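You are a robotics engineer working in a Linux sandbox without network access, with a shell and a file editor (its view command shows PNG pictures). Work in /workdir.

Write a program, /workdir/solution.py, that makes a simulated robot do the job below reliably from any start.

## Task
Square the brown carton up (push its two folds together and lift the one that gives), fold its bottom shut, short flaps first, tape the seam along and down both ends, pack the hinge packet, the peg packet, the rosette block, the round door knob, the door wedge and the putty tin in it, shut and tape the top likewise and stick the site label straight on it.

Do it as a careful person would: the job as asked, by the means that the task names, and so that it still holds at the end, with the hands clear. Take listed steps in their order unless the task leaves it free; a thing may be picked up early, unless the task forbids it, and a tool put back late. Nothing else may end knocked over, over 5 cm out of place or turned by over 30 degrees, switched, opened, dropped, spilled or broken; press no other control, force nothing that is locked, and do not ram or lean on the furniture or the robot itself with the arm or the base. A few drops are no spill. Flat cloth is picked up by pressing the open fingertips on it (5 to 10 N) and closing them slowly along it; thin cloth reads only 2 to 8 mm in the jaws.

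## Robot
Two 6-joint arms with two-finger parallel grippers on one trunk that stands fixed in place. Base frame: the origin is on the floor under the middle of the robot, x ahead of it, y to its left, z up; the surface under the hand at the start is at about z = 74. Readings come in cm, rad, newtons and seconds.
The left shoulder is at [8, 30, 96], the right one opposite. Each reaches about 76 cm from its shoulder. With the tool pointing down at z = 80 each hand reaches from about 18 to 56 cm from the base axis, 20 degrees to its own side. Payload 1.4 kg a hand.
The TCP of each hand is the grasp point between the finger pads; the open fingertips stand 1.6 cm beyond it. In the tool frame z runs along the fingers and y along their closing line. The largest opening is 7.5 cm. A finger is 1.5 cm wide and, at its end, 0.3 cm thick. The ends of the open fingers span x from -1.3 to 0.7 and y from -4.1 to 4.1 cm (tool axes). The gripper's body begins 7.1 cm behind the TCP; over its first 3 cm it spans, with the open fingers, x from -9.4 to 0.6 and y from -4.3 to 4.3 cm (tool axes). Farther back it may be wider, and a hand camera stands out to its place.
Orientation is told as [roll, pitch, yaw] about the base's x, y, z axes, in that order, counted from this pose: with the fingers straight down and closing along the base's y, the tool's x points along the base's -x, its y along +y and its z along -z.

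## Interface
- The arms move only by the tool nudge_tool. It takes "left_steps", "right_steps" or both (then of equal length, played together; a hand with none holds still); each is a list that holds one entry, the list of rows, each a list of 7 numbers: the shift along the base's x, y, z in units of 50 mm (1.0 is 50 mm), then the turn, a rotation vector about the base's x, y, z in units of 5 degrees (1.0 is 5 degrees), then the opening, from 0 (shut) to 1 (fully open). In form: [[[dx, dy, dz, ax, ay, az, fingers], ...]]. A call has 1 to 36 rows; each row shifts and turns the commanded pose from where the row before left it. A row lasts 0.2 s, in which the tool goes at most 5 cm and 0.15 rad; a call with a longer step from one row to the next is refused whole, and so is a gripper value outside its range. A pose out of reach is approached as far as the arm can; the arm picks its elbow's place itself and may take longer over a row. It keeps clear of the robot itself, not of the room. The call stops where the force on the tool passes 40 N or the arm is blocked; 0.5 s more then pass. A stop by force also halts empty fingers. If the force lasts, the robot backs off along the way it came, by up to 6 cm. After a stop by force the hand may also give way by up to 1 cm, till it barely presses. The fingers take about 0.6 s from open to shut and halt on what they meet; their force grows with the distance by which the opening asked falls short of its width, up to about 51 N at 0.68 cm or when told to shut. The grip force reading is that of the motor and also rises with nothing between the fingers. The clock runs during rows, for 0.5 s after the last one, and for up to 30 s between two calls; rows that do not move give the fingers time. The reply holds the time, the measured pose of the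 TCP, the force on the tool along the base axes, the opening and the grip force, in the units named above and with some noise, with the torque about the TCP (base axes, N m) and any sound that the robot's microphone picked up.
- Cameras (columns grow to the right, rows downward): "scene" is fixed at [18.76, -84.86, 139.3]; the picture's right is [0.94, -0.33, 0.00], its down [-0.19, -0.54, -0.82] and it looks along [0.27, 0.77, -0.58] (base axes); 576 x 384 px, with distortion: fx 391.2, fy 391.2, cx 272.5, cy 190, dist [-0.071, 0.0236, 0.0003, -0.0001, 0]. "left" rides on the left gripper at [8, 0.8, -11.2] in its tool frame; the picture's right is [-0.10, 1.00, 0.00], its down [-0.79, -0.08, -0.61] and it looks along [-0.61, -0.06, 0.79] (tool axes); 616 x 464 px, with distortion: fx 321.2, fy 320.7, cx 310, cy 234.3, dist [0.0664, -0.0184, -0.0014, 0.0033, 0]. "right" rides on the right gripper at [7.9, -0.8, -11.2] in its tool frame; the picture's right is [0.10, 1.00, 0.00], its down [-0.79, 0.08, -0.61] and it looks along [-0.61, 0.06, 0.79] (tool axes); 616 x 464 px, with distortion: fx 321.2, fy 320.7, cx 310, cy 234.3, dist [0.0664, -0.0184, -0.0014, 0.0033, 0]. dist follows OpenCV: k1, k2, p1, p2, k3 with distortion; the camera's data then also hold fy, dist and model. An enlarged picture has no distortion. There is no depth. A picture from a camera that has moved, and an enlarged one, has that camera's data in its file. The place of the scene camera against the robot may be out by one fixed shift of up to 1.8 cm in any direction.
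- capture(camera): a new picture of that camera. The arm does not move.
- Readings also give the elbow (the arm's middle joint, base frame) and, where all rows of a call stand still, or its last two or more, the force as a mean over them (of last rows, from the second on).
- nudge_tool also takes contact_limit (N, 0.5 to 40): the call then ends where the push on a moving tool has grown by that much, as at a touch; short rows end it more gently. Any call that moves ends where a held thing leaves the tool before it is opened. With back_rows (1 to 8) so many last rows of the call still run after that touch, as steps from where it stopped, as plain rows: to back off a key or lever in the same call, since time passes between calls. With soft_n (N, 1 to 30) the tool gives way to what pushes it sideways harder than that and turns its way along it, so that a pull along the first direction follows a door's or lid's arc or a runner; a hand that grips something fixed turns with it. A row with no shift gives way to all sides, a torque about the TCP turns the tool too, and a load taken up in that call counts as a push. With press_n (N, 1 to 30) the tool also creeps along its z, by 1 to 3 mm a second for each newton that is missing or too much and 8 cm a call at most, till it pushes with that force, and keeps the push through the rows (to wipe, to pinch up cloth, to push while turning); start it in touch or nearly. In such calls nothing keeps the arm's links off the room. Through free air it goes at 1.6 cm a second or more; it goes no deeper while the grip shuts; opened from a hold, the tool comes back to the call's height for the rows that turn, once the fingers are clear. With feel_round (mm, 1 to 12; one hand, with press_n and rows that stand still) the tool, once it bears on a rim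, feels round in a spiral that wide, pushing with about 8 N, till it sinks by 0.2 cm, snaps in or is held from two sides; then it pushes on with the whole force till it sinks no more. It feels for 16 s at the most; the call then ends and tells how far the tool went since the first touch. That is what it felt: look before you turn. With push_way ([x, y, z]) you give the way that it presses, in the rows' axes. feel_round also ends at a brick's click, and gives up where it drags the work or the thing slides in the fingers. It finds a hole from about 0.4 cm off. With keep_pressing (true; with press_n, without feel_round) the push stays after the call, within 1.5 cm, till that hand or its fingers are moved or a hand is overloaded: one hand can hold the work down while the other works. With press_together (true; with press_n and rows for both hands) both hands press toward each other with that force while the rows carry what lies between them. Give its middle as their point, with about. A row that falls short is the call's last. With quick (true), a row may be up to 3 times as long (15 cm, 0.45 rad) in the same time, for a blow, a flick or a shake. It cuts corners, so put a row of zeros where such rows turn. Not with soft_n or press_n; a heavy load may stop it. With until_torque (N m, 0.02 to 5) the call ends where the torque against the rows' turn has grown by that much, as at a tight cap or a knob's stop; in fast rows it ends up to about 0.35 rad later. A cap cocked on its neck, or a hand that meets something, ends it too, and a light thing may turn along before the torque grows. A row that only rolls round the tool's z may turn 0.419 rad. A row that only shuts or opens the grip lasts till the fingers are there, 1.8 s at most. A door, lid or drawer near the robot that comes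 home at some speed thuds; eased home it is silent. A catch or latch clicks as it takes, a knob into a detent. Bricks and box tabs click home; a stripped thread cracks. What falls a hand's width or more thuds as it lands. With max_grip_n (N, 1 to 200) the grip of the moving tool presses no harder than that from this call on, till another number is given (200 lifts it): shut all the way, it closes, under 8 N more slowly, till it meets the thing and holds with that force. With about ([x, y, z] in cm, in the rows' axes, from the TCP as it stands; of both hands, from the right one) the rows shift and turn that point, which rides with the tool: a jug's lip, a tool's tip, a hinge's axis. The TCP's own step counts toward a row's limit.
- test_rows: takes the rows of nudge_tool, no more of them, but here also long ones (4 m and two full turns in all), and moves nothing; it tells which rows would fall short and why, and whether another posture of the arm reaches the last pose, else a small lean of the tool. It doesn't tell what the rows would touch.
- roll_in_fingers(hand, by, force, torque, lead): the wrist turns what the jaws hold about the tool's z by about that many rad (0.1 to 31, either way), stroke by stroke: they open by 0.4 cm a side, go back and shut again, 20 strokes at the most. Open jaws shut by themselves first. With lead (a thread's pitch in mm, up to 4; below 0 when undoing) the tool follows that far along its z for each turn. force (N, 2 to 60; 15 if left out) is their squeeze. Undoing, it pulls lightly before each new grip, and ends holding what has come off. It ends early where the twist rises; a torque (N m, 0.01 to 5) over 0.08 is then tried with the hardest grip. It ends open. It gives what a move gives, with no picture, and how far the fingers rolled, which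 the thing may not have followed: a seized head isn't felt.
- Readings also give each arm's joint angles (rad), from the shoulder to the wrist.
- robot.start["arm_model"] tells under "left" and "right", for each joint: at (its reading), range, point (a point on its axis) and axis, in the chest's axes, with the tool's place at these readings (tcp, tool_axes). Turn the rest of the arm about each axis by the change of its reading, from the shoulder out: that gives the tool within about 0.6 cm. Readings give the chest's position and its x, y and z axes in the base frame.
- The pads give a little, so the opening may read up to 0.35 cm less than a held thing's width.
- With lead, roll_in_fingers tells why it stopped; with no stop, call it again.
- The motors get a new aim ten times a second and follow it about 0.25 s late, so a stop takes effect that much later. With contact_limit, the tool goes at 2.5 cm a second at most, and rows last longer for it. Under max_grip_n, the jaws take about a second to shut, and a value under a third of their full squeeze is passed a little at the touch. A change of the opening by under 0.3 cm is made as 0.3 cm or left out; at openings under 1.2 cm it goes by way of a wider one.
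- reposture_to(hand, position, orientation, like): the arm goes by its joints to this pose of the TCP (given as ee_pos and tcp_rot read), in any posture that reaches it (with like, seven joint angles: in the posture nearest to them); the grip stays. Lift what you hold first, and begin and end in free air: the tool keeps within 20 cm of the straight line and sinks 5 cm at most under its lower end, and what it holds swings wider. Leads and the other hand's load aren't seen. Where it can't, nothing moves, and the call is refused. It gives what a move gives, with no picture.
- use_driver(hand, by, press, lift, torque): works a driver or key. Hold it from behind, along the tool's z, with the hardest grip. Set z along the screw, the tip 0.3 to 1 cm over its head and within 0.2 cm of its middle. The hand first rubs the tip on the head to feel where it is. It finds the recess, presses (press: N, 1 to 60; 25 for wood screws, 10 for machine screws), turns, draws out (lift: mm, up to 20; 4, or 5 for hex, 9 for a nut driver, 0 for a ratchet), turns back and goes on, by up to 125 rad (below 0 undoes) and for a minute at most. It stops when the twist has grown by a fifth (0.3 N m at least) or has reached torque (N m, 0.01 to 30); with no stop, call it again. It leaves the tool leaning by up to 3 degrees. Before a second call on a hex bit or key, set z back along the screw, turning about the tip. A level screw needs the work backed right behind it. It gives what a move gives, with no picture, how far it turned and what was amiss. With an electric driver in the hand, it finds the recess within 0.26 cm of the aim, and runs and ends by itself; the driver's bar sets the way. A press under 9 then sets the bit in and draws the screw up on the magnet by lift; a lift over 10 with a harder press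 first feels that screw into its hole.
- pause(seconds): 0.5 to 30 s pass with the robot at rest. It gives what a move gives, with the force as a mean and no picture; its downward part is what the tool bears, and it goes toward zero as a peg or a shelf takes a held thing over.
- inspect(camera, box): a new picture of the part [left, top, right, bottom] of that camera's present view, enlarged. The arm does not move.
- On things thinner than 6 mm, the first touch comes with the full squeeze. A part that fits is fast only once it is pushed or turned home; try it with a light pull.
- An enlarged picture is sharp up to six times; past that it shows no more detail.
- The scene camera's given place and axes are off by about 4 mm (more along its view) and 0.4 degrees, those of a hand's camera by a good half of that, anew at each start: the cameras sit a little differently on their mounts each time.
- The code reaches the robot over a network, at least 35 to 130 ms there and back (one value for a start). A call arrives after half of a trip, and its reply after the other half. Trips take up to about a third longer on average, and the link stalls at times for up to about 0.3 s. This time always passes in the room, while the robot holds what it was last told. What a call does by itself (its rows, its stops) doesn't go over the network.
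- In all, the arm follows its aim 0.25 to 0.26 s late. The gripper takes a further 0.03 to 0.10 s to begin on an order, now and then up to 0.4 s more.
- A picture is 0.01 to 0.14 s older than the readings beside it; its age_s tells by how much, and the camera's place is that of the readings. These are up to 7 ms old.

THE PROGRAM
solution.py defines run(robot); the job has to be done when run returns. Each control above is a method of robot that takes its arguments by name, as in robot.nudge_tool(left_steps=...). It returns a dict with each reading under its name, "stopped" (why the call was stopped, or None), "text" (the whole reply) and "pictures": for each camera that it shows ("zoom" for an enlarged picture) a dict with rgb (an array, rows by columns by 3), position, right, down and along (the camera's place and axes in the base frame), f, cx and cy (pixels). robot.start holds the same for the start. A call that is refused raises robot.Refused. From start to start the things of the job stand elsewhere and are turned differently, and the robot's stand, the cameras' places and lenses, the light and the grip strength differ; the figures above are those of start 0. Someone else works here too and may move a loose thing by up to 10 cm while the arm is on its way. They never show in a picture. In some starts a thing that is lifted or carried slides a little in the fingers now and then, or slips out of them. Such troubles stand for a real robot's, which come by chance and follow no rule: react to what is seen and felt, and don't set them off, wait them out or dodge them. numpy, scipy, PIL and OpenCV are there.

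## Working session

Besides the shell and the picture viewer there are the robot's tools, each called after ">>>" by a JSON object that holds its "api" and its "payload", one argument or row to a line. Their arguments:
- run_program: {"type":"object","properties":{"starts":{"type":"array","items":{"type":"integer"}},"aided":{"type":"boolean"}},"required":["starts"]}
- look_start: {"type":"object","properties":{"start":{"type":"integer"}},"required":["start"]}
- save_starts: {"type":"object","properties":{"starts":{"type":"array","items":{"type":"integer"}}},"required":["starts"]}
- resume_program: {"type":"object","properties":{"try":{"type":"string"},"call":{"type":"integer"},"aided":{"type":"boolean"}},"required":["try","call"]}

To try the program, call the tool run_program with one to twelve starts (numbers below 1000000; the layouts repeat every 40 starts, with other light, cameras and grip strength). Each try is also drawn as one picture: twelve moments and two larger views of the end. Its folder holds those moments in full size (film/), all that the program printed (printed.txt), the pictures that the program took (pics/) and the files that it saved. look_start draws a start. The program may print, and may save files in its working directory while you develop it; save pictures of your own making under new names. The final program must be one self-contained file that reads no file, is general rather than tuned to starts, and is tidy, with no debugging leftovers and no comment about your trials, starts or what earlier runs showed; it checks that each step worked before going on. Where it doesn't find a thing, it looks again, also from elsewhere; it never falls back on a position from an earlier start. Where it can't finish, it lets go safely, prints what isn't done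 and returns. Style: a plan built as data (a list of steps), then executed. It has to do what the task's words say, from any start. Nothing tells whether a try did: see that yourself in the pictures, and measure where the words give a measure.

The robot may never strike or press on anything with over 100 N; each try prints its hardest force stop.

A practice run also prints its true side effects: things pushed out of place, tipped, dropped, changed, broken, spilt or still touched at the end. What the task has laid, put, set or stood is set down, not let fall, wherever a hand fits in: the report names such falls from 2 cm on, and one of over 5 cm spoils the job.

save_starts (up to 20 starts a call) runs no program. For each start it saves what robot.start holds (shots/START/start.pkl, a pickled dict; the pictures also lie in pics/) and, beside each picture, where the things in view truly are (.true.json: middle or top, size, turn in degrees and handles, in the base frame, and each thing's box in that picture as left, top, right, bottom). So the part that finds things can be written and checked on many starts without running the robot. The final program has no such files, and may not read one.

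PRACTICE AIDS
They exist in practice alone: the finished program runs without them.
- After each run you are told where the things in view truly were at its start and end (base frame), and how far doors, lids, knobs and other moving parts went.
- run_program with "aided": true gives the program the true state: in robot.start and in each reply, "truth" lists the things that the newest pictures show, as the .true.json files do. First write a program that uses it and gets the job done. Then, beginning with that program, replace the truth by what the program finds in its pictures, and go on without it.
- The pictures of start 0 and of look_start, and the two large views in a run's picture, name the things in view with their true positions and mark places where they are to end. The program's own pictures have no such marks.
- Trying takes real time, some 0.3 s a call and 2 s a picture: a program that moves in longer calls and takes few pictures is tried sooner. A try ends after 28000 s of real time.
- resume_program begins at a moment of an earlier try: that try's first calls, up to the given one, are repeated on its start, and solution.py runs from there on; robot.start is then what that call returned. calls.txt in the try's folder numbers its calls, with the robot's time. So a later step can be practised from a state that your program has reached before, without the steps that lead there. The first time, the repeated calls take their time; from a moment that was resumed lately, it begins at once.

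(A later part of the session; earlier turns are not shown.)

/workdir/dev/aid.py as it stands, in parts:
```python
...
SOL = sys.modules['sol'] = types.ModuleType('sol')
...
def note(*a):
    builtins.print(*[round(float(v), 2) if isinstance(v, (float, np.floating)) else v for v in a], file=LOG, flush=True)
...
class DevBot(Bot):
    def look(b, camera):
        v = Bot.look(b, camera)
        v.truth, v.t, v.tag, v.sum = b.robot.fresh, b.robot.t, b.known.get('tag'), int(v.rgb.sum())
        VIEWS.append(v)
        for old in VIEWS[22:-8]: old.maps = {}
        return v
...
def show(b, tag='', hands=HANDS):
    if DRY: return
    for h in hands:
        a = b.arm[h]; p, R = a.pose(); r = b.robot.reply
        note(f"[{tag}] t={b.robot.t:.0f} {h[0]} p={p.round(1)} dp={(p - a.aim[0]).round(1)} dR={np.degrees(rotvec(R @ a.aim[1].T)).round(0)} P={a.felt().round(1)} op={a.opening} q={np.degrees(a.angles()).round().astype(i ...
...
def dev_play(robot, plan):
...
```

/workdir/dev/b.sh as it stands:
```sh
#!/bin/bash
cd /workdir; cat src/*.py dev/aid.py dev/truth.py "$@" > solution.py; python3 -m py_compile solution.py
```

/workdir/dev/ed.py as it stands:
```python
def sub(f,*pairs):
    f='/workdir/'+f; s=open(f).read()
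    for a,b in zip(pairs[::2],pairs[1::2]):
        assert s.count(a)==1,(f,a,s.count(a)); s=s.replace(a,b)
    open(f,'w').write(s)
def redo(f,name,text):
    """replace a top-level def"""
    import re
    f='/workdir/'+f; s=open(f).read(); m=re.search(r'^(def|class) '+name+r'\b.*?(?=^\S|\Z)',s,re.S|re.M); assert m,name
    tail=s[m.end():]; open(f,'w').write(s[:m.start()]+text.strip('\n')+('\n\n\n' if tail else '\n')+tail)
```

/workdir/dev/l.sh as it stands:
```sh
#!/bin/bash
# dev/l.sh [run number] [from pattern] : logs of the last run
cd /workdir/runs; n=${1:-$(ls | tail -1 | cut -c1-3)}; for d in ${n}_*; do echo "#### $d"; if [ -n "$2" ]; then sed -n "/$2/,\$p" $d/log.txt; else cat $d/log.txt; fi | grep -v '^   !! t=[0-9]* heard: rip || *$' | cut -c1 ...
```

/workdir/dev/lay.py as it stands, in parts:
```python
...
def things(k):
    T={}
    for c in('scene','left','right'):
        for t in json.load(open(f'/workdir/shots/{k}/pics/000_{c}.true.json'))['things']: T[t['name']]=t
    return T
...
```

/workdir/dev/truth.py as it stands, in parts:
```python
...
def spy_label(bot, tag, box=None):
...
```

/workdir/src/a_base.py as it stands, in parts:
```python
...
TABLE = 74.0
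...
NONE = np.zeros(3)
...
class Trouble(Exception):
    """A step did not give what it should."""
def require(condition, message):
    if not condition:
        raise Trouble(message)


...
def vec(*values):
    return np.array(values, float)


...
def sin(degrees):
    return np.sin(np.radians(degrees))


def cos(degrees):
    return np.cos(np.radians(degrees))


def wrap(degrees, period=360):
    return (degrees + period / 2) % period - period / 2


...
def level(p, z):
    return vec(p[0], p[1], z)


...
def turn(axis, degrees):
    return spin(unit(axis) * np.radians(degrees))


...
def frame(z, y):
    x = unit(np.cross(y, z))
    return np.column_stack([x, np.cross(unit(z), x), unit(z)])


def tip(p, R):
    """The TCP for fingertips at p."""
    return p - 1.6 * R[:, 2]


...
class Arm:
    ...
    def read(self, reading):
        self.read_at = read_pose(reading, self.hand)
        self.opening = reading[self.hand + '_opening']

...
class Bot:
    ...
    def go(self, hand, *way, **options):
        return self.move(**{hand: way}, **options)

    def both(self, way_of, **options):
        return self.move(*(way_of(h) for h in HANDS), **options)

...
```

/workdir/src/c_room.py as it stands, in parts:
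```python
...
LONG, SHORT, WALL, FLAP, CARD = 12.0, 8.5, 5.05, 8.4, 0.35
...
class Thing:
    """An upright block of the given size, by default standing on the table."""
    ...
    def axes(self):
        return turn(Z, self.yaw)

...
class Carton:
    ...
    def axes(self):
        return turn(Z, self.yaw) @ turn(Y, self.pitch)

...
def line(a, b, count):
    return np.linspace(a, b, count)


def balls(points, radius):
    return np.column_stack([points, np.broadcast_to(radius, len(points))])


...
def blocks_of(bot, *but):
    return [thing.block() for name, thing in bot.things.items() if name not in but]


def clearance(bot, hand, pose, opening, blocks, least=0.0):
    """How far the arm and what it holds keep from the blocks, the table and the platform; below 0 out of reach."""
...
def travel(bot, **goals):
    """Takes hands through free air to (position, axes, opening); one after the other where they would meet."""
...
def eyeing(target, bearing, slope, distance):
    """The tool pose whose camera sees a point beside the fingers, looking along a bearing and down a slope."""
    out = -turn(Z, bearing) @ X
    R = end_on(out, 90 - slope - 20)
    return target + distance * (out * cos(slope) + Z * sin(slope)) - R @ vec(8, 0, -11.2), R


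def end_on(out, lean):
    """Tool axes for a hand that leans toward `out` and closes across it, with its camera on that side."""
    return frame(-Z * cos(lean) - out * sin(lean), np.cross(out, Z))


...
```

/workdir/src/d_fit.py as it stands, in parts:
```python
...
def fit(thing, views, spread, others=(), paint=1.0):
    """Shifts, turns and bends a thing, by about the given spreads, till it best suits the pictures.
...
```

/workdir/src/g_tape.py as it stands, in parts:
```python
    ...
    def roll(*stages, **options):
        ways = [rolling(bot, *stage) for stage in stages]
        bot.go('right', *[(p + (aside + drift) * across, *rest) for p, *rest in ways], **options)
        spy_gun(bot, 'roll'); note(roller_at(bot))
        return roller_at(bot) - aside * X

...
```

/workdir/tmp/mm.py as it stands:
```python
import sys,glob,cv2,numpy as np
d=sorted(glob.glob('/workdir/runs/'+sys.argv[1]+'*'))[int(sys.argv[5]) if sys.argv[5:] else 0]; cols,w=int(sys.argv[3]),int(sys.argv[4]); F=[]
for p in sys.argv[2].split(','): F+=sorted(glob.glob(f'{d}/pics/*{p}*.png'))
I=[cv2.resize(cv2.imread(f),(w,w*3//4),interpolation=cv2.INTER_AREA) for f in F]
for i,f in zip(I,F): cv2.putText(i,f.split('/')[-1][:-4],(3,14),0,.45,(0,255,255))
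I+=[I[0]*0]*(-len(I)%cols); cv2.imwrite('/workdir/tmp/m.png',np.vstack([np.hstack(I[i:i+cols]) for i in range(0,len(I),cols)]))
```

View /workdir/tmp/m.png

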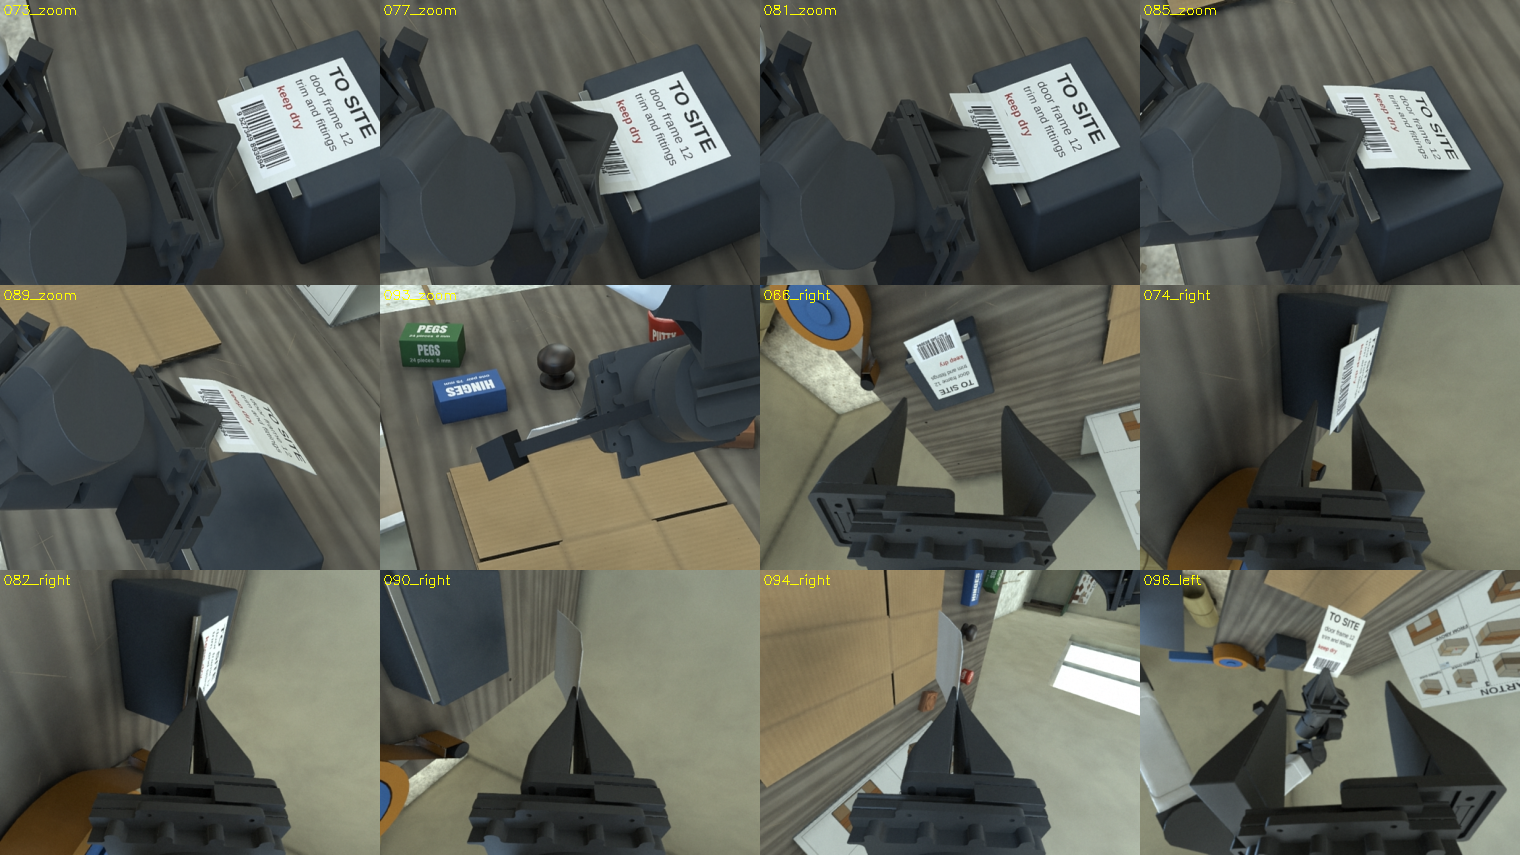

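```bash
cd /workdir && cat > src/i_label.py <<'E'


# ---------------------------------------------------------------- the label

class Label:
    """The label, running from one end along a heading; it slopes down by an angle, and by its curl more at the far end."""

    def __init__(self, end, yaw, slope=0.0, curl=0.0):
        self.end, self.yaw, self.slope, self.curl = end, yaw, slope, curl
        angles = slope + curl * vec(0, 0.55, 0.85, 1)[:, None]
        self.spine = end + np.cumsum([NONE, *(2.85 * (cos(angles) * (turn(Z, yaw) @ X) - sin(angles) * Z))], 0)
        self.centre = self.spine[2]

    def varied(self, change):
        return Label(self.end + vec(*change[:2], 0), self.yaw + change[2], self.slope + change[3], self.curl)

    def shape(self):
        left, right = (self.spine + side * turn(Z, self.yaw) @ Y for side in (3.8, -3.8))
        rim = np.vstack([left, right[::-1]])
        return np.stack([left[:-1], left[1:], right[1:], right[:-1]], 1), np.stack([rim, np.roll(rim, -1, 0)], 1), np.array(['white'] * 4)


def label_grip(yaw, tilt, aside):
    """Tool axes for holding the end of a label that runs along a heading, with that end bent up by the tilt."""
    F = turn(Z, yaw) @ turn(Y, tilt)
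    return frame(F @ vec(cos(aside), sin(aside), 0), F @ Z)


def lower_tip(p, R, opening):
    """The waypoint with the tip of the lower finger at p."""
    return tip(p + opening / 2 * R[:, 1], R), R, opening / 7.5


def held_label(tips, yaw, tilt):
    return Label(tips - 1.8 * turn(Z, yaw) @ turn(Y, tilt) @ X, yaw, tilt, 18)


def take_label(bot, tilts=range(25, 70, 5)):
    """Slips a finger under the end of the label that stands out from the feeder, pinches it and peels the label off."""
    def stages(tilt, aside):
        feeder = bot.things['feeder']
        ahead, R = feeder.axes[:, 0], label_grip(feeder.yaw, tilt, aside)
        end = level(feeder.centre - 6.7 * ahead, TABLE + 7.5)
        below = (1.5 * sin(tilt) + 0.5 * cos(tilt)) * Z
        offsets = -1.5 * ahead - below, 1.5 * cos(tilt) * ahead - below, 1.5 * ahead + 0.2 * Z
        return [lower_tip(end + offset, R, 2.6 / cos(tilt)) for offset in offsets]

    def merit(grip):
        return min(1.0, *(clearance(bot, 'right', (p, R), 7.5 * opening, blocks_of(bot, 'feeder')) for p, R, opening in stages(*grip)))

    feeder = find(bot, 'feeder', hands=['right'])
    tilt, aside = max([(tilt, aside) for tilt in tilts for aside in (0, 15)], key=merit)
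    way, ahead = stages(tilt, aside), feeder.axes[:, 0]
    p, R, opening = way[-1]
    travel(bot, right=(way[0][0] + 4 * Z, R, opening))
    bot.known['target'] = 'feeder'
    bot.go('right', way[0], step=1.5, settle=2)
    spy_label(bot, 'before')
    bot.go('right', *way[1:], step=0.5, rest=1)
    spy_label(bot, 'under')
    bot.go('right', *[(p - 3.75 * opening * share * R[:, 1], R, opening * (1 - share)) for share in (0.25, 0.5, 0.75, 1)], rest=3)
    spy_label(bot, 'pinched')
    p = bot.right.aim[0]
    bot.go('right', (p + 3.6 * ahead + 7.7 * Z,), (p + 3.6 * ahead + 14 * Z,), step=0.8)
    spy_label(bot, 'off')
    rim = held_label(p + 1.6 * R[:, 2], feeder.yaw, tilt).shape()[1][:, 0]
    bot.right.held, bot.known['label grip'] = balls((rim - p) @ R, 1.5), aside


def sight_label(bot, expected, spread):
    """Fits the label and the carton to the same pictures, from the left end; returns both."""
    views = []
    for slope, distance in ((48, 32), (58, 30), (40, 36)):
        travel(bot, left=(*eyeing(expected.centre, expected.yaw - 180, slope, distance), 1))
        views.append(bot.look('left'))
        label, merit = fit(expected, views, spread)
        box, shown = fit(bot.things['carton'], views, [1, 1, 3], [label])
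        note('   label', merit, merit.parts, (label.end - expected.end).round(1), label.yaw - expected.yaw, label.slope - expected.slope, '| box', shown, shown.parts, box.place - bot.things['carton'].place, box.yaw - bot.things['carton'].yaw)
        if merit > 0:
            return label, box if shown > 0 else bot.things['carton']
    raise Trouble('the label is not where it should be')


def stick_label(bot):
    """Lays the label on the near half of the top, free end first. The left fingers wipe it down and hold it
    while the right ones draw off its glue."""
    def place(box):
        return Label(box.centre + (WALL + CARD) * Z - box.axes @ vec(3.9, 5.7, 0), box.yaw + 90)

    def wiping(distance, opening, push, up=0.0):
        R = end_on(along, 35)
        return tip(goal.end + distance * along + up * Z, R), R, opening / 7.5, -push * Z

    goal = place(find(bot, 'carton', hands=['left']))
    R, label = label_grip(goal.yaw, 35, bot.known['label grip']), held_label(NONE, goal.yaw, 35)
    travel(bot, right=(tip(goal.spine[-1] - label.spine[-1] + 2.5 * Z, R), R, 0))
    bot.go('right', bot.right.aim, settle=2)
    tips = bot.right.tips()
    label, box = sight_label(bot, held_label(tips, goal.yaw, 35), [1, 1, 5, 8])
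    spy_label(bot, 'hover')
    goal = place(box)
    F, along = turn(Z, goal.yaw - label.yaw), box.axes[:, 1]
    R, start = F @ R, goal.spine[-1] + F @ (tips - label.spine[-1])
    bot.go('right', (tip(start + 1.5 * Z, R), R), settle=2)
    spy_label(bot, 'over')
    length, rise = (goal.spine[-1] - start) @ along, start[2] - goal.end[2]
    foot, radius = level(start, goal.end[2]) + length * along, np.hypot(length, rise)
    angles = line(np.degrees(np.arctan2(rise, length)), 4, 6)
    bot.go('right', *[(tip(foot + radius * (sin(angle) * Z - cos(angle) * along), R),) for angle in angles], step=0.5, rest=1)
    spy_label(bot, 'laid')
    travel(bot, left=wiping(9.5, 4.5, 0, up=4)[:3])
    bot.go('left', wiping(9.5, 4.5, 0, up=0.5), wiping(9.5, 4.5, 7), wiping(4.5, 4.5, 8), step=0.8)
    spy_label(bot, 'wiped')
    lower = bot.right.aim[0] + 1.6 * R[:, 2]
    bot.go('right', lower_tip(lower, R, 1.4), rest=3)
    bot.go('right', lower_tip(lower - 4 * along, R, 1.4), step=0.4)
    spy_label(bot, 'drawn')
    bot.right.held = np.zeros((0, 4))
    bot.go('right', lower_tip(lower - 8 * along + 5 * Z, R, 1.4))
    bot.go('left', wiping(-0.8, 4.5, 8), wiping(-0.8, 4.5, 0, up=1), wiping(1.5, 1.5, 0, up=1), wiping(1.5, 1.5, 8),
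           wiping(12.2, 1.5, 8), wiping(12.2, 1.5, 0), wiping(13, 1.5, 0, up=5), step=0.8)
    spy_label(bot, 'done')
    label, box = sight_label(bot, goal, [1.5, 1.5, 5])
    require(abs(wrap(label.yaw - box.yaw - 90)) < 6, 'the label is not straight')
E
cat > dev/x3.py <<'E'
FIRST = 0
class Stand(Carton):
    centre = property(lambda s: level(s.place, 75.2 - WALL - CARD))
    def block(s): return Thing((27, 41, 1.2), s.place)
    def varied(s, c): return s
def fake(bot):
    global find
    bot.things['carton'] = Stand(bot.things['carton'].place + vec(4, 3, 0), 0.0)
    find = lambda bot, name, *a, **k: bot.things[name]
def run(robot): dev_play(robot, [(take_label, [60]), (fake,), (stick_label,)])
E
dev/b.sh dev/x3.py
```

```text
(no output)
```

>>> {"api": "resume_program", "payload": {
  "try": "086_start0",
  "call": 51,
  "aided": true
}}

```text
start 0: the program crashed; ended at 166 s after 58 calls; force stops 0; side effects: none; picture: runs/089_start0/film.png
truly, at the start (base frame, cm): brown carton middle [43.5, 4.0, 74.2], turned -90.0 degrees; hinge packet middle [35.1, 28.1, 75.4], turned -179.0 degrees; brown carton inside top [39.0, 4.0, 82.8], turned -90.0 degrees; peg packet middle [32.9, 41.0, 75.7], turned -21.0 degrees; rosette block middle [62.6, 12.4, 75.2], turned -23.0 degrees; round door knob middle [46.6, 30.4, 75.9], turned 103.0 degrees; door wedge middle [59.4, 23.2, 75.5], turned -88.0 degrees; putty tin middle [63.4, 35.5, 75.7], turned -34.0 degrees; site label middle [42.0, -50.0, 81.5], turned -90.0 degrees; brown carton back bottom flap middle [34.1, -13.0, 75.2], turned to 0.0 degrees (shut 90.0, open 0.0); brown carton front bottom flap middle [34.1, 4.0, 74.2], turned to 0.0 degrees (shut 90.0, open 0.0); brown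 carton left bottom flap middle [34.5, 7.5, 74.9], turned to 0.0 degrees (shut 90.0, open 0.0); brown carton right bottom flap middle [34.5, -16.5, 74.5], turned to -0.0 degrees (shut 90.0, open 0.0); brown carton back wall middle [43.5, -13.0, 75.2], turned to 178.0 degrees (shut 90.0, open 0.0); brown carton left wall middle [43.5, 7.5, 74.9], turned to 2.0 degrees (shut 90.0, open 0.0); brown carton right wall middle [43.5, -16.5, 74.5], turned to 2.0 degrees (shut 90.0, open 0.0)
truly, at the end (base frame, cm): hinge packet middle [35.1, 28.1, 75.4], turned -179.0 degrees; brown carton inside top [39.4, 5.4, 82.8], turned -92.0 degrees; peg packet middle [32.9, 41.0, 75.7], turned -21.0 degrees; rosette block middle [62.6, 12.4, 75.2], turned -23.0 degrees; round door knob middle [46.6, 30.4, 75.9], turned 103.0 degrees; door wedge middle [59.4, 23.2, 75.5], turned -88.0 degrees; putty tin middle [63.4, 35.5, 75.7], turned -34.0 degrees; site label middle [43.7, -0.4, 75.3], turned -2.0 degrees; brown carton back wall middle [43.3, -11.7, 75.2], turned to 178.0 degrees (shut 90.0, open 0.0); brown carton right wall middle [43.2, -15.3, 74.5], turned to 2.0 degrees (shut 90.0, open 0.0); brown carton right top flap middle [52.2, -15.5, 74.5], turned to -0.0 degrees (shut 90.0, open 0.0); brown carton back top flap middle [52.7, -12.0, 75.2], turned to 0.0 degrees (shut 90.0, open 0.0); brown carton right bottom flap middle [34.3, -15.0, 74.5], turned to 0.0 degrees (shut 90.0, open 0.0); brown carton back bottom flap middle [34.0, -11.5, 75.2], turned to 0.0 degrees (shut 90.0, open 0.0); brown carton left wall middle [44.0, 8.7, 74.9], turned to 2.0 degrees (shut 90.0, open 0.0); brown carton left bottom flap middle [35.0, 9.0, 74.9], turned to 0.0 degrees (shut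 90.0, open 0.0)
truly, parts that move: brown carton back bottom flap turns from 90 (shut) to 0 (open) degrees: 0 at the start, 0 to 0 on the way, 0 at the end; brown carton front bottom flap turns from 90 (shut) to 0 (open) degrees: 0 at the start, 0 to 0.1 on the way, 0.1 at the end; brown carton left bottom flap turns from 90 (shut) to 0 (open) degrees: 0 at the start, 0 to 0 on the way, 0 at the end; brown carton right bottom flap turns from 90 (shut) to 0 (open) degrees: -0 at the start, -0 to -0 on the way, 0 at the end; brown carton back wall turns from 90 (shut) to 0 (open) degrees: 178 at the start, 178 to 178 on the way, 178 at the end; brown carton left wall turns from 90 (shut) to 0 (open) degrees: 2 at the start, 2 to 2 on the way, 2 at the end; brown carton right wall turns from 90 (shut) to 0 (open) degrees: 2 at the start, 2 to 2 on the way, 2 at the end; brown carton right top flap turns from 90 (shut) to 0 (open) degrees: -0 at the start, -0 to -0 on the way, -0 at the end
Traceback (most recent call last):
  File "solution.py", line 2174, in run
    def run(robot): dev_play(robot, [(take_label, [60]), (fake,), (stick_label,)])
                    ~~~~~~~~^^^^^^^^^^^^^^^^^^^^^^^^^^^^^^^^^^^^^^^^^^^^^^^^^^^^^^
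  File "solution.py", line 2078, in dev_play
    pickle.dump(snaps, open('state.pkl', 'wb')); pickle.dump({t: dict(at=v['at']) for t, v in snaps.items()}, open('index.pkl', 'wb'))
    ~~~~~~~~~~~^^^^^^^^^^^^^^^^^^^^^^^^^^^^^^^^
_pickle.PicklingError: Can't pickle <class '<run_path>.Stand'>: import of module '<run_path>' failed
```

```bash
cd /workdir && W=200 dev/l.sh; python3 tmp/mm.py 089 zoom,left 4 380
```

```text
#### 089_start0
resumed /workdir/runs/086_start0/index.pkl 99.8 0.04 park_gun
   seen feeder [ 41.7 -49.9] 1 m=0.22[ 0.41  0.85 69.53] | err [ 0.2 -0.2] 1
   <before> t=111 tips [ 35.8 -50.1  81.3] op 5.19 [ 40.4 -49.7  81.5] yaw 0.27 tilt 0 [81.4, 81.6] [7.6, 11.4, 0.0] 
   <under> t=114 tips [ 38.4 -50.2  82.9] op 5.19 [ 40.5 -49.7  82.2] yaw 0.27 tilt 0 [81.5, 82.9] [7.6, 11.4, 0.0] 
   <pinched> t=116 tips [ 37.6 -50.6  83.3] op 0.02 [ 41.4 -49.6  83.1] yaw 2.27 tilt 0 [81.5, 84.7] [7.6, 11.4, 0.0] 
   <off> t=121 tips [ 40.5 -50.1  95.9] op 0.02 [ 41.4 -49.4  92. ] yaw 2.27 tilt 66 [86.9, 97.2] [7.6, 11.4, 0.0] 
== 0 take_label t=121.2 call=69 cpu=1
== 1 fake t=121.2 call=69 cpu=0
   label 0.25 [ 0.8   0.82 33.57] [-0.6  0.4  0. ] 1.3 -0.93 | box -0.18 [  0.05   0.87 106.13] [0. 0. 0.] 0.0
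   <hover> t=133 tips [41.7 -1.9 84.8] op 0.02 [40.8  0.8 81.8] yaw 90.27 tilt 47 [77.8, 85.8] [7.6, 11.4, 0.0] 
   <over> t=137 tips [42.5 -2.4 83.6] op 0.02 [41.6  0.4 80.5] yaw 89.27 tilt 48 [76.5, 84.6] [7.6, 11.4, 0.0] 
   <laid> t=142 tips [42.7 -5.2 76.4] op 0.02 [41.8 -0.9 76.4] yaw 89.27 tilt 1 [75.2, 77.6] [7.6, 11.4, 0.0] 
   <wiped> t=148 tips [42.7 -5.3 76.4] op 0.02 [41.9 -1.  76.4] yaw 89.27 tilt 2 [75.1, 77.6] [7.6, 11.4, 0.0] 
   <drawn> t=152 tips [42.6 -8.9 76.1] op 1.43 [42.2 -2.7 75.5] yaw 89.27 tilt 6 [75.1, 75.8] [7.6, 11.4, 0.0] 
   <done> t=164 tips [ 42.7 -13.1  81.3] op 1.43 [41.9 -0.1 75.3] yaw 88.27 tilt 1 [75.2, 75.4] [7.6, 11.4, 0.0] 
   label 0.21 [ 0.6   0.79 32.81] [-0.1  1.4  0. ] -2.11 0.0 | box -0.22 [ 0.01  0.83 95.85] [0. 0. 0.] 0.0
== 2 stick_label t=165.6 call=108 cpu=2
```

View /workdir/tmp/m.png

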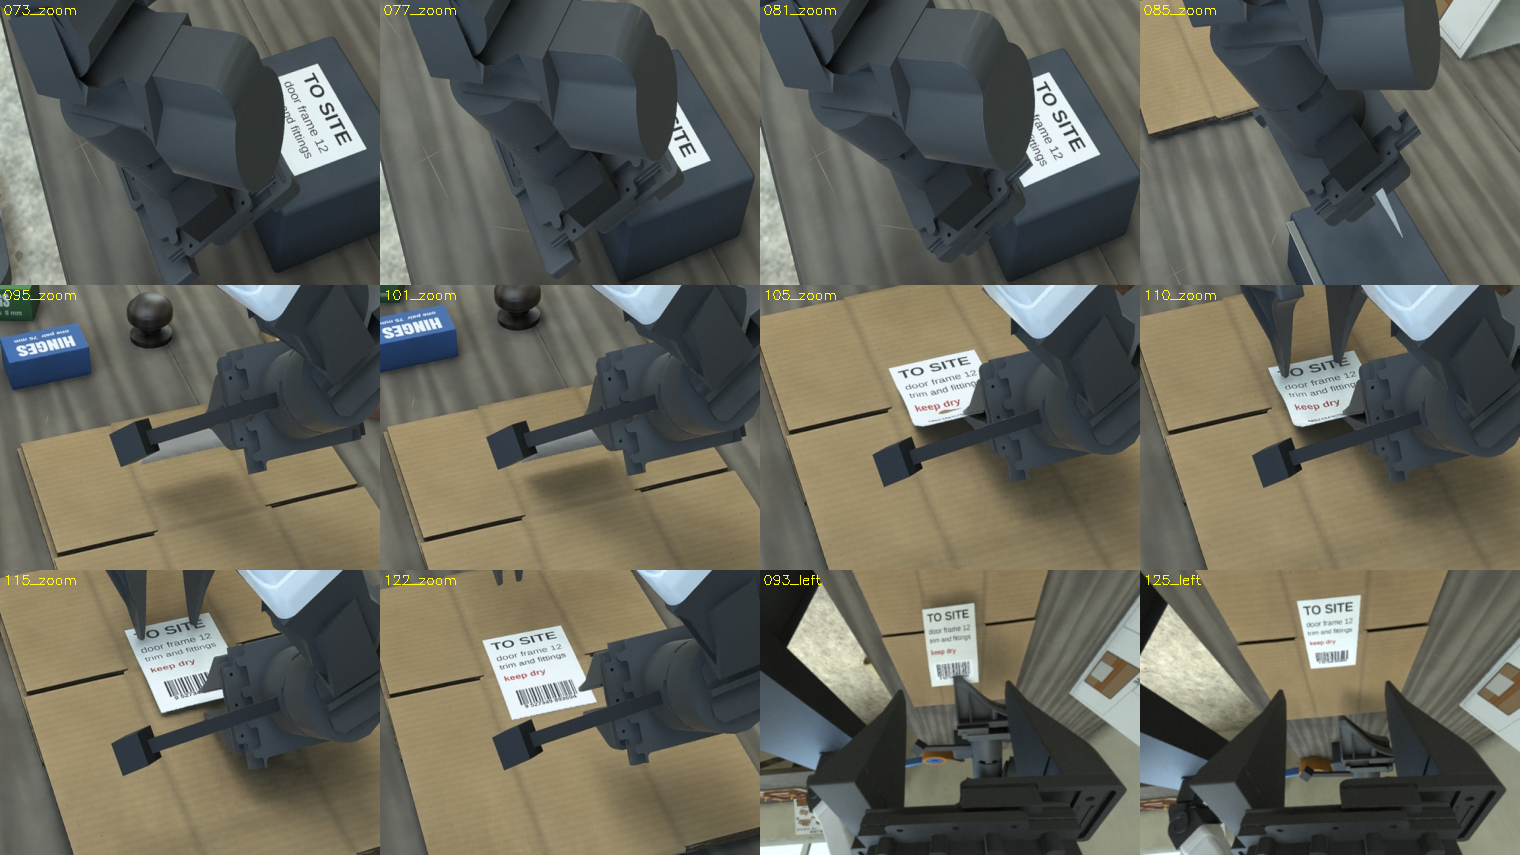

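```bash
cd /workdir && python3 - <<'E'
import sys; sys.path.insert(0,'dev')
from ed import *
s=open('src/i_label.py').read()
a=s.index("    travel(bot, left=wiping(9.5"); b=s.index("    spy_label(bot, 'done')")
s=s[:a]+'''    travel(bot, left=over(10.5, 5.5, 4)[:3])
    dab(line(10.5, 4.2, 5), 5.5)
    bot.go('left', over(4.2, 3.5, 1.2), over(4.2, 3.5, 0), over(4.2, 3.5, 0, 13), step=1)
    spy_label(bot, 'wiped')
    lower = bot.right.aim[0] + 1.6 * R[:, 2]
    bot.go('right', lower_tip(lower, R, 1.4), rest=3)
    for k in (1, 2, 3):
        bot.go('right', lower_tip(lower - k * along, R, 1.4), step=0.4); show(bot, 'draw', ['right'])
    bot.go('right', lower_tip(lower - 4.5 * along, R, 1.4), step=0.4)
    spy_label(bot, 'drawn')
    bot.right.held = np.zeros((0, 4))
    bot.go('right', lower_tip(lower - 8 * along + 5 * Z, R, 1.4))
    bot.go('left', over(4.2, 3.5, 0), over(4.2, 3.5, 1.5), step=1)
    label, _ = sight_label(bot, goal, [1.5, 1.5, 5])
    goal = label
    travel(bot, left=over(2.5, 5.5, 4)[:3])
    dab((3, 1.8, 0.7), 5.5)
    dab(line(0.7, 10.7, 8), 1.8)
    dab((10.7,), 5.5)
    bot.go('left', over(10.7, 5.5, 5))
'''+s[b:]
a=s.index("    def wiping("); b=s.index("    goal = place(find")
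s=s[:a]+'''    def over(distance, opening, up, push=0.0):
        R = end_on(along, 25)
        return tip(goal.end + distance * along + up * Z, R), R, opening / 7.5, -push * Z

    def dab(distances, opening):
        bot.go('left', *[over(distance, opening, up, push) for distance in distances
                         for up, push in ((1.5, 0), (0, 0), (0, 10), (0, 10), (0, 0), (1.5, 0))], step=1)

'''+s[b:]
s=s.replace("    spy_label(bot, 'pinched')","    spy_label(bot, 'pinched'); show(bot, 'pinched', ['right'])")
open('src/i_label.py','w').write(s)
sub('dev/x3.py',"def run(robot)","Stand.__module__ = 'sol'; SOL.Stand = Stand\ndef run(robot)")
E
dev/b.sh dev/x3.py
```

```text
(no output)
```

>>> {"api": "resume_program", "payload": {
  "try": "086_start0",
  "call": 51,
  "aided": true
}}

```text
start 0: the program ran to its end; ended at 222 s after 74 calls; force stops 0; side effects: none; picture: runs/090_start0/film.png
truly, at the start (base frame, cm): brown carton middle [43.5, 4.0, 74.2], turned -90.0 degrees; hinge packet middle [35.1, 28.1, 75.4], turned -179.0 degrees; brown carton inside top [39.0, 4.0, 82.8], turned -90.0 degrees; peg packet middle [32.9, 41.0, 75.7], turned -21.0 degrees; rosette block middle [62.6, 12.4, 75.2], turned -23.0 degrees; round door knob middle [46.6, 30.4, 75.9], turned 103.0 degrees; door wedge middle [59.4, 23.2, 75.5], turned -88.0 degrees; putty tin middle [63.4, 35.5, 75.7], turned -34.0 degrees; site label middle [42.0, -50.0, 81.5], turned -90.0 degrees; brown carton back bottom flap middle [34.1, -13.0, 75.2], turned to 0.0 degrees (shut 90.0, open 0.0); brown carton front bottom flap middle [34.1, 4.0, 74.2], turned to 0.0 degrees (shut 90.0, open 0.0); brown carton left bottom flap middle [34.5, 7.5, 74.9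], turned to 0.0 degrees (shut 90.0, open 0.0); brown carton right bottom flap middle [34.5, -16.5, 74.5], turned to -0.0 degrees (shut 90.0, open 0.0); brown carton back wall middle [43.5, -13.0, 75.2], turned to 178.0 degrees (shut 90.0, open 0.0); brown carton left wall middle [43.5, 7.5, 74.9], turned to 2.0 degrees (shut 90.0, open 0.0); brown carton right wall middle [43.5, -16.5, 74.5], turned to 2.0 degrees (shut 90.0, open 0.0)
truly, at the end (base frame, cm): hinge packet middle [35.1, 28.1, 75.4], turned -179.0 degrees; brown carton inside top [39.3, 4.0, 82.8], turned -90.0 degrees; peg packet middle [32.9, 41.0, 75.7], turned -21.0 degrees; rosette block middle [62.6, 12.4, 75.2], turned -23.0 degrees; round door knob middle [46.6, 30.4, 75.9], turned 103.0 degrees; door wedge middle [59.4, 23.2, 75.5], turned -88.0 degrees; putty tin middle [63.4, 35.5, 75.7], turned -34.0 degrees; site label middle [43.4, -1.3, 75.3], turned 1.0 degrees; brown carton back wall middle [43.7, -13.0, 75.2], turned to 178.0 degrees (shut 90.0, open 0.0); brown carton right wall middle [43.7, -16.5, 74.5], turned to 2.0 degrees (shut 90.0, open 0.0); brown carton back bottom flap middle [34.3, -12.9, 75.2], turned to 0.0 degrees (shut 90.0, open 0.0); brown carton back top flap middle [53.1, -13.0, 75.2], turned to 0.0 degrees (shut 90.0, open 0.0); brown carton right bottom flap middle [34.7, -16.4, 74.5], turned to 0.0 degrees (shut 90.0, open 0.0); brown carton right top flap middle [52.7, -16.5, 74.5], turned to -0.0 degrees (shut 90.0, open 0.0); brown carton left wall middle [43.8, 7.5, 74.9], turned to 2.0 degrees (shut 90.0, open 0.0); brown carton left bottom flap middle [34.8, 7.6, 74.9], turned to 0.0 degrees (shut 90.0, open 0.0)
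truly, parts that move: brown carton back bottom flap turns from 90 (shut) to 0 (open) degrees: 0 at the start, 0 to 0 on the way, 0 at the end; brown carton front bottom flap turns from 90 (shut) to 0 (open) degrees: 0 at the start, 0 to 0.1 on the way, 0.1 at the end; brown carton left bottom flap turns from 90 (shut) to 0 (open) degrees: 0 at the start, 0 to 0 on the way, 0 at the end; brown carton right bottom flap turns from 90 (shut) to 0 (open) degrees: -0 at the start, -0 to -0 on the way, 0 at the end; brown carton back wall turns from 90 (shut) to 0 (open) degrees: 178 at the start, 178 to 178 on the way, 178 at the end; brown carton left wall turns from 90 (shut) to 0 (open) degrees: 2 at the start, 2 to 2 on the way, 2 at the end; brown carton right wall turns from 90 (shut) to 0 (open) degrees: 2 at the start, 2 to 2 on the way, 2 at the end; brown carton right top flap turns from 90 (shut) to 0 (open) degrees: -0 at the start, -0 to -0 on the way, -0 at the end
```

```bash
cd /workdir && W=200 dev/l.sh; python3 tmp/mm.py 090 zoom 4 340
```

```text
#### 090_start0
resumed /workdir/runs/086_start0/index.pkl 99.8 0.04 park_gun
   seen feeder [ 41.7 -49.9] 2 m=0.17[ 0.37  0.85 70.46] | err [ 0.2 -0.2] 1
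   <before> t=111 tips [ 35.7 -50.2  81.1] op 5.19 [ 40.4 -49.7  81.5] yaw 0.27 tilt 0 [81.4, 81.6] [7.6, 11.4, 0.0] 
   <under> t=114 tips [ 39.  -50.3  83.2] op 5.19 [ 40.7 -49.7  82.6] yaw 0.27 tilt 0 [81.5, 83.7] [7.6, 11.4, 0.0] 
   <pinched> t=116 tips [ 37.3 -50.4  82.4] op 0.03 [ 40.5 -49.8  83.2] yaw 2.27 tilt 1 [81.5, 84.8] [7.6, 11.4, 0.0] 
[pinched] t=116 r p=[ 36.5 -50.4  83.7] dp=[ 0.8 -0.3  0.7] dR=[-1. -2.  0.] P=[-1.  -0.1 -0.7] op=0.03 q=[-49  20 124  14  66  44] lag=[-1 -1  1  0  0 -1]
   <off> t=121 tips [ 40.5 -50.2  95.8] op 0.03 [ 40.9 -49.9  93.1] yaw 1.27 tilt 66 [87.9, 98.2] [7.6, 11.4, 0.0] 
== 0 take_label t=121.1 call=69 cpu=1
== 1 fake t=121.1 call=69 cpu=0
   label 0.25 [ 0.72  0.85 31.96] [-0.1 -1.3  0. ] -0.96 -10.37 | box -0.17 [  0.05   0.87 112.93] [0. 0. 0.] 0.0
   <hover> t=133 tips [41.9 -1.9 84.9] op 0.03 [41.5 -0.1 82.5] yaw 90.27 tilt 47 [78.4, 86.6] [7.6, 11.4, 0.0] 
   <over> t=137 tips [41.8 -2.  82.1] op 0.03 [41.4 -0.2 79.8] yaw 91.27 tilt 48 [75.8, 83.9] [7.6, 11.4, 0.0] 
   <laid> t=142 tips [41.8 -4.  75.8] op 0.03 [41.2 -0.7 76.4] yaw 91.27 tilt 1 [75.1, 77.7] [7.6, 11.4, 0.0] 
   <wiped> t=164 tips [42.  -4.  75.8] op 0.03 [41.5 -0.7 76.4] yaw 91.27 tilt 2 [75.1, 77.7] [7.6, 11.4, 0.0] 
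[draw] t=166 r p=[41.5 -5.9 77. ] dp=[-0.4  0.  -0.3] dR=[1. 1. 0.] P=[ 0.2 -0.   0. ] op=1.43 q=[ 15  52 101   9  37  23] lag=[ 0 -1  0  1  0 -1]
[draw] t=168 r p=[41.3 -6.9 76.9] dp=[-0.6  0.1 -0.3] dR=[1. 1. 0.] P=[0.8 0.  0. ] op=1.43 q=[ 13  52 101  12  36  21] lag=[ 0 -2  1  1  0 -1]
[draw] t=169 r p=[41.3 -7.9 77. ] dp=[-0.6  0.  -0.3] dR=[1. 1. 0.] P=[ 0.8  0.2 -0.1] op=1.43 q=[ 12  52 101  14  35  18] lag=[ 0 -2  0  1  0 -1]
   <drawn> t=170 tips [41.6 -8.1 76.2] op 1.43 [41.5 -0.9 76. ] yaw 91.27 tilt 2 [75.1, 76.8] [7.6, 11.4, 0.0] 
   label 0.24 [ 0.6   0.84 32.46] [-0.1  0.5  0. ] 1.1 0.0 | box -0.2 [  0.03   0.85 100.96] [0. 0. 0.] 0.0
   <done> t=220 tips [ 42.3 -11.8  81.6] op 1.43 [41.6 -1.  75.3] yaw 91.27 tilt 0 [75.1, 75.4] [7.6, 11.4, 0.0] 
   label 0.24 [ 0.58  0.85 32.26] [0.2 0.  0. ] 0.28 0.0 | box -0.21 [  0.03   0.75 100.07] [0. 0. 0.] 0.0
== 2 stick_label t=221.6 call=124 cpu=3
```

```bash
cd /workdir && cat src/h_pack.py
```

```text
# ---------------------------------------------------------------- packing

# Where each thing goes, across and along the carton, and what it lies on. The short flaps must be able to dip in.
SLOTS = {'hinge packet': (-3.1, 0.8, None), 'peg packet': (3.1, 1.6, None),
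         'rosette block': (-2.9, -6.9, None), 'door wedge': (3.3, -7.1, None),
         'round door knob': (3.1, -0.6, 'peg packet'), 'putty tin': (-3.1, -0.8, 'hinge packet')}


def holding(thing, grip, up=0.0, twist=0.0):
    """The tool pose for a grip (turn against the thing, lean, how far short of its middle) on a thing."""
    yaw, lean, short = grip
    F = turn(Z, thing.yaw + yaw + twist)
    R = F @ rpy(0, -lean)
    pads = level(thing.centre, thing.foot + up + 0.5 + 1.0 * cos(lean) + 0.7 * sin(abs(lean))) - short * F @ X
    return pads - 0.6 * R[:, 2], R


def grips(thing):
    """All grips across a thing, those nearest to its middle first."""
    period, spare = min(TURNS[thing.name], 180) or 15, (thing.size[0] / 2 - 1.3) * bool(TURNS[thing.name])
    found = []
    for yaw in range(0, 360, period):
        heavy = 1.4 * cos(yaw) * (thing.name == 'door wedge')
        found += [(abs(short - heavy) + abs(lean - 20) / 15, (yaw, lean, short)) for lean in range(0, 51, 5)
                  for short in np.arange(-4, 5) * 0.65 if abs(short) <= spare and abs(short - heavy) < 2.7]
    return [grip for _, grip in sorted(found)]


def free_grip(bot, thing, grip, twist=0.0, spare=0.5):
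    """Whether the open hand can come down on a thing, with room to spare."""
    blocks = blocks_of(bot, thing.name)
    poses = [holding(thing, grip, up, twist) for up in (0, 6)]
    return reach('left', poses) > spare / 8 and all(clearance(bot, 'left', pose, 7.5, blocks) > spare for pose in poses)


def way_in(box, name, grip):
    """The poses by which the hand lowers a thing into its slot, leaning a little away from the nearer wall."""
    across, along, under = SLOTS[name]
    foot = TABLE + 2 * CARD + (ITEMS[under][2] if under else 0)
    slot = Thing(ITEMS[name], box.place + box.axes @ vec(across, along, 0), box.yaw - 90 - grip[0], foot, name)
    p, R = holding(slot, grip)
    rise, tilt, way = TABLE + 21 - foot, -9 if across > 0 else 6, []
    for up in line(rise, 0, 8):
        inward, tilted = (np.interp(up, [2, 9, rise], values) for values in ([0, across - 1.5, across - 1], [tilt, -10, -22]))
        way.append((p + box.axes @ vec(-inward, 0, up), turn(box.axes[:, 1], tilted) @ R))
    return way, slot


def walls_of(box):
    u, v = line(0, 1, 24)[:, None, None], line(0, 1, 11)[:, None]
    return balls(np.vstack([(a + (b - a) * u + (d - a) * v).reshape(-1, 3) for a, b, _, d in box.panels()[:8]]), CARD / 2)


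def packing_grips(box, thing):
    """The grips with which the hand fits into the open carton, down to the thing's slot."""
    walls = walls_of(box)

    @cache
    def room_for(lean, short):
        way = way_in(box, thing.name, (0, lean, short))[0]
        hands = [body('left', joints('left', *pose)[0], thing.size[1] + 0.9) for pose in way]
        return min(20 * reach('left', way), *(gap(hand, walls) for hand in hands)) if hands[-1][36, 1] < box.place[1] + LONG else -9

    enough = min(0.45, max(room_for(*grip[1:]) for grip in grips(thing)) - 0.2)
    return [grip for grip in grips(thing) if room_for(*grip[1:]) > enough]


def require_hold(bot, name):
    require(abs(bot.left.opening - ITEMS[name][1] + 0.15) < 0.6, f'the {name} is not in the fingers')


def take(bot, name, grip, twist=0.0):
    """Grips a thing with the left hand and lifts it."""
    def plan():
        thing = bot.things[name]
        require(free_grip(bot, thing, grip, twist, 0.05), f'the {name} cannot be taken as it lies now')
        return dict(left=(*holding(thing, grip, 6, twist), 1)), thing

    _, thing = approach(bot, name, plan)
    bot.known['target'] = name
    bot.go('left', holding(thing, grip, 3, twist), settle=2)
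    bot.go('left', holding(thing, grip, 0, twist), step=1, settle=1)
    show(bot, 'low', ['left'])
    bot.go('left', (None, None, 0), rest=4)
    spy_item(bot, name, 'shut', thing)
    require_hold(bot, name)
    p, R = holding(thing, grip)
    ends = [(thing.centre + thing.axes @ X * end * (thing.size[0] - thing.size[1]) / 2 - p) @ R for end in (-1, 1)]
    bot.left.held = balls(ends, thing.size[1] / 2)
    del bot.things[name]
    bot.go('left', holding(thing, grip, 6, twist), step=2)
    require_hold(bot, name)


def release(bot, name):
    require_hold(bot, name)
    bot.left.held = np.zeros((0, 4))
    bot.go('left', (None, None, (ITEMS[name][1] + 0.9) / 7.5), rest=3)


def set_by(bot, name, grip, twist):
    """Moves a thing to the nearest place that is out of the way and from which it can be packed."""
    thing, (front, _, left) = bot.things[name], bot.known['edges']
    box = Carton(bot.known['work place'], 0, lower=[90] * 4)
    wanted, blocks = packing_grips(box, thing), blocks_of(bot, name) + [work_room(bot)]
    places = [Thing(thing.size, vec(6, 30, 0) + turn(Z, bearing) @ X * radius, bearing + angle - grip[0], name=name)
              for radius in range(24, 52, 2) for bearing in range(-10, 61, 5) for angle in (0, 30, -30)]
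    places = [place for place in places if place.centre[0] > front + 5 and place.centre[1] < left - 7]
    places.sort(key=lambda place: norm(place.centre - thing.centre) - 10 * min(7.5, room(balls([place.centre], 0), blocks)))
    for place in places:
        if free_grip(bot, place, grip, spare=1.0) and any(free_grip(bot, place, later, spare=1.1) for later in wanted[:12]):
            break
    else:
        raise Trouble(f'there is no room to set the {name} by')
    note('set by', name, grip, twist, place.centre, place.yaw)
    take(bot, name, grip, twist)
    travel(bot, left=(*holding(place, grip, 6), 0))
    bot.go('left', holding(place, grip, 2), settle=2)
    bot.go('left', holding(place, grip, 0.1), step=0.6, rest=1)
    spy_item(bot, name, 'down', place)
    release(bot, name)
    bot.things[name] = place
    bot.go('left', holding(place, grip, 6))
    spy_item(bot, name, 'set', place)


def work_room(bot):
    return Thing((34, 40, 20), bot.known['work place'])


def put_in(bot, name, grip):
    """Takes a thing and sets it down in its slot."""
    def plan():
        way = way_in(bot.things['carton'], name, grip)[0]
        return dict(left=(*way[0], 0), right=(*bot.right.aim, 1)), way

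    note('put in', name, grip)
    take(bot, name, grip)
    _, way = approach(bot, 'carton', plan)
    require_hold(bot, name)
    bot.go('left', *way[:-1], step=2, settle=2)
    spy_item(bot, name, 'above', way_in(bot.things['carton'], name, grip)[1])
    bot.go('left', way[-1], step=0.6, rest=1)
    spy_item(bot, name, 'down', way_in(bot.things['carton'], name, grip)[1]); show(bot, 'down', ['left'])
    release(bot, name)
    bot.go('left', *way[-2::-1], step=2)
    spy_item(bot, name, 'in', way_in(bot.things['carton'], name, grip)[1]); spy(bot, 'in')


def pack_one(bot):
    """Packs the nearest thing whose turn it is. Where none can be taken as it lies, one is first brought nearer."""
    for _ in range(8):
        things = sorted((bot.things[name] for name in ITEMS if name in bot.things), key=lambda t: norm(t.centre - vec(6, 30, TABLE)))
        due = [thing for thing in things if not SLOTS[thing.name][2]] or things
        for thing in due:
            for grip in packing_grips(bot.things['carton'], thing):
                if free_grip(bot, thing, grip):
                    return put_in(bot, thing.name, grip)
        option = next(((thing.name, grip, twist) for twist in (0, 15, -15, 25, -25) for thing in due for grip in grips(thing)
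                       if free_grip(bot, thing, grip, twist)), None)
        require(option, 'drag')
        set_by(bot, *option)
    raise Trouble('the things cannot be brought within reach')
```

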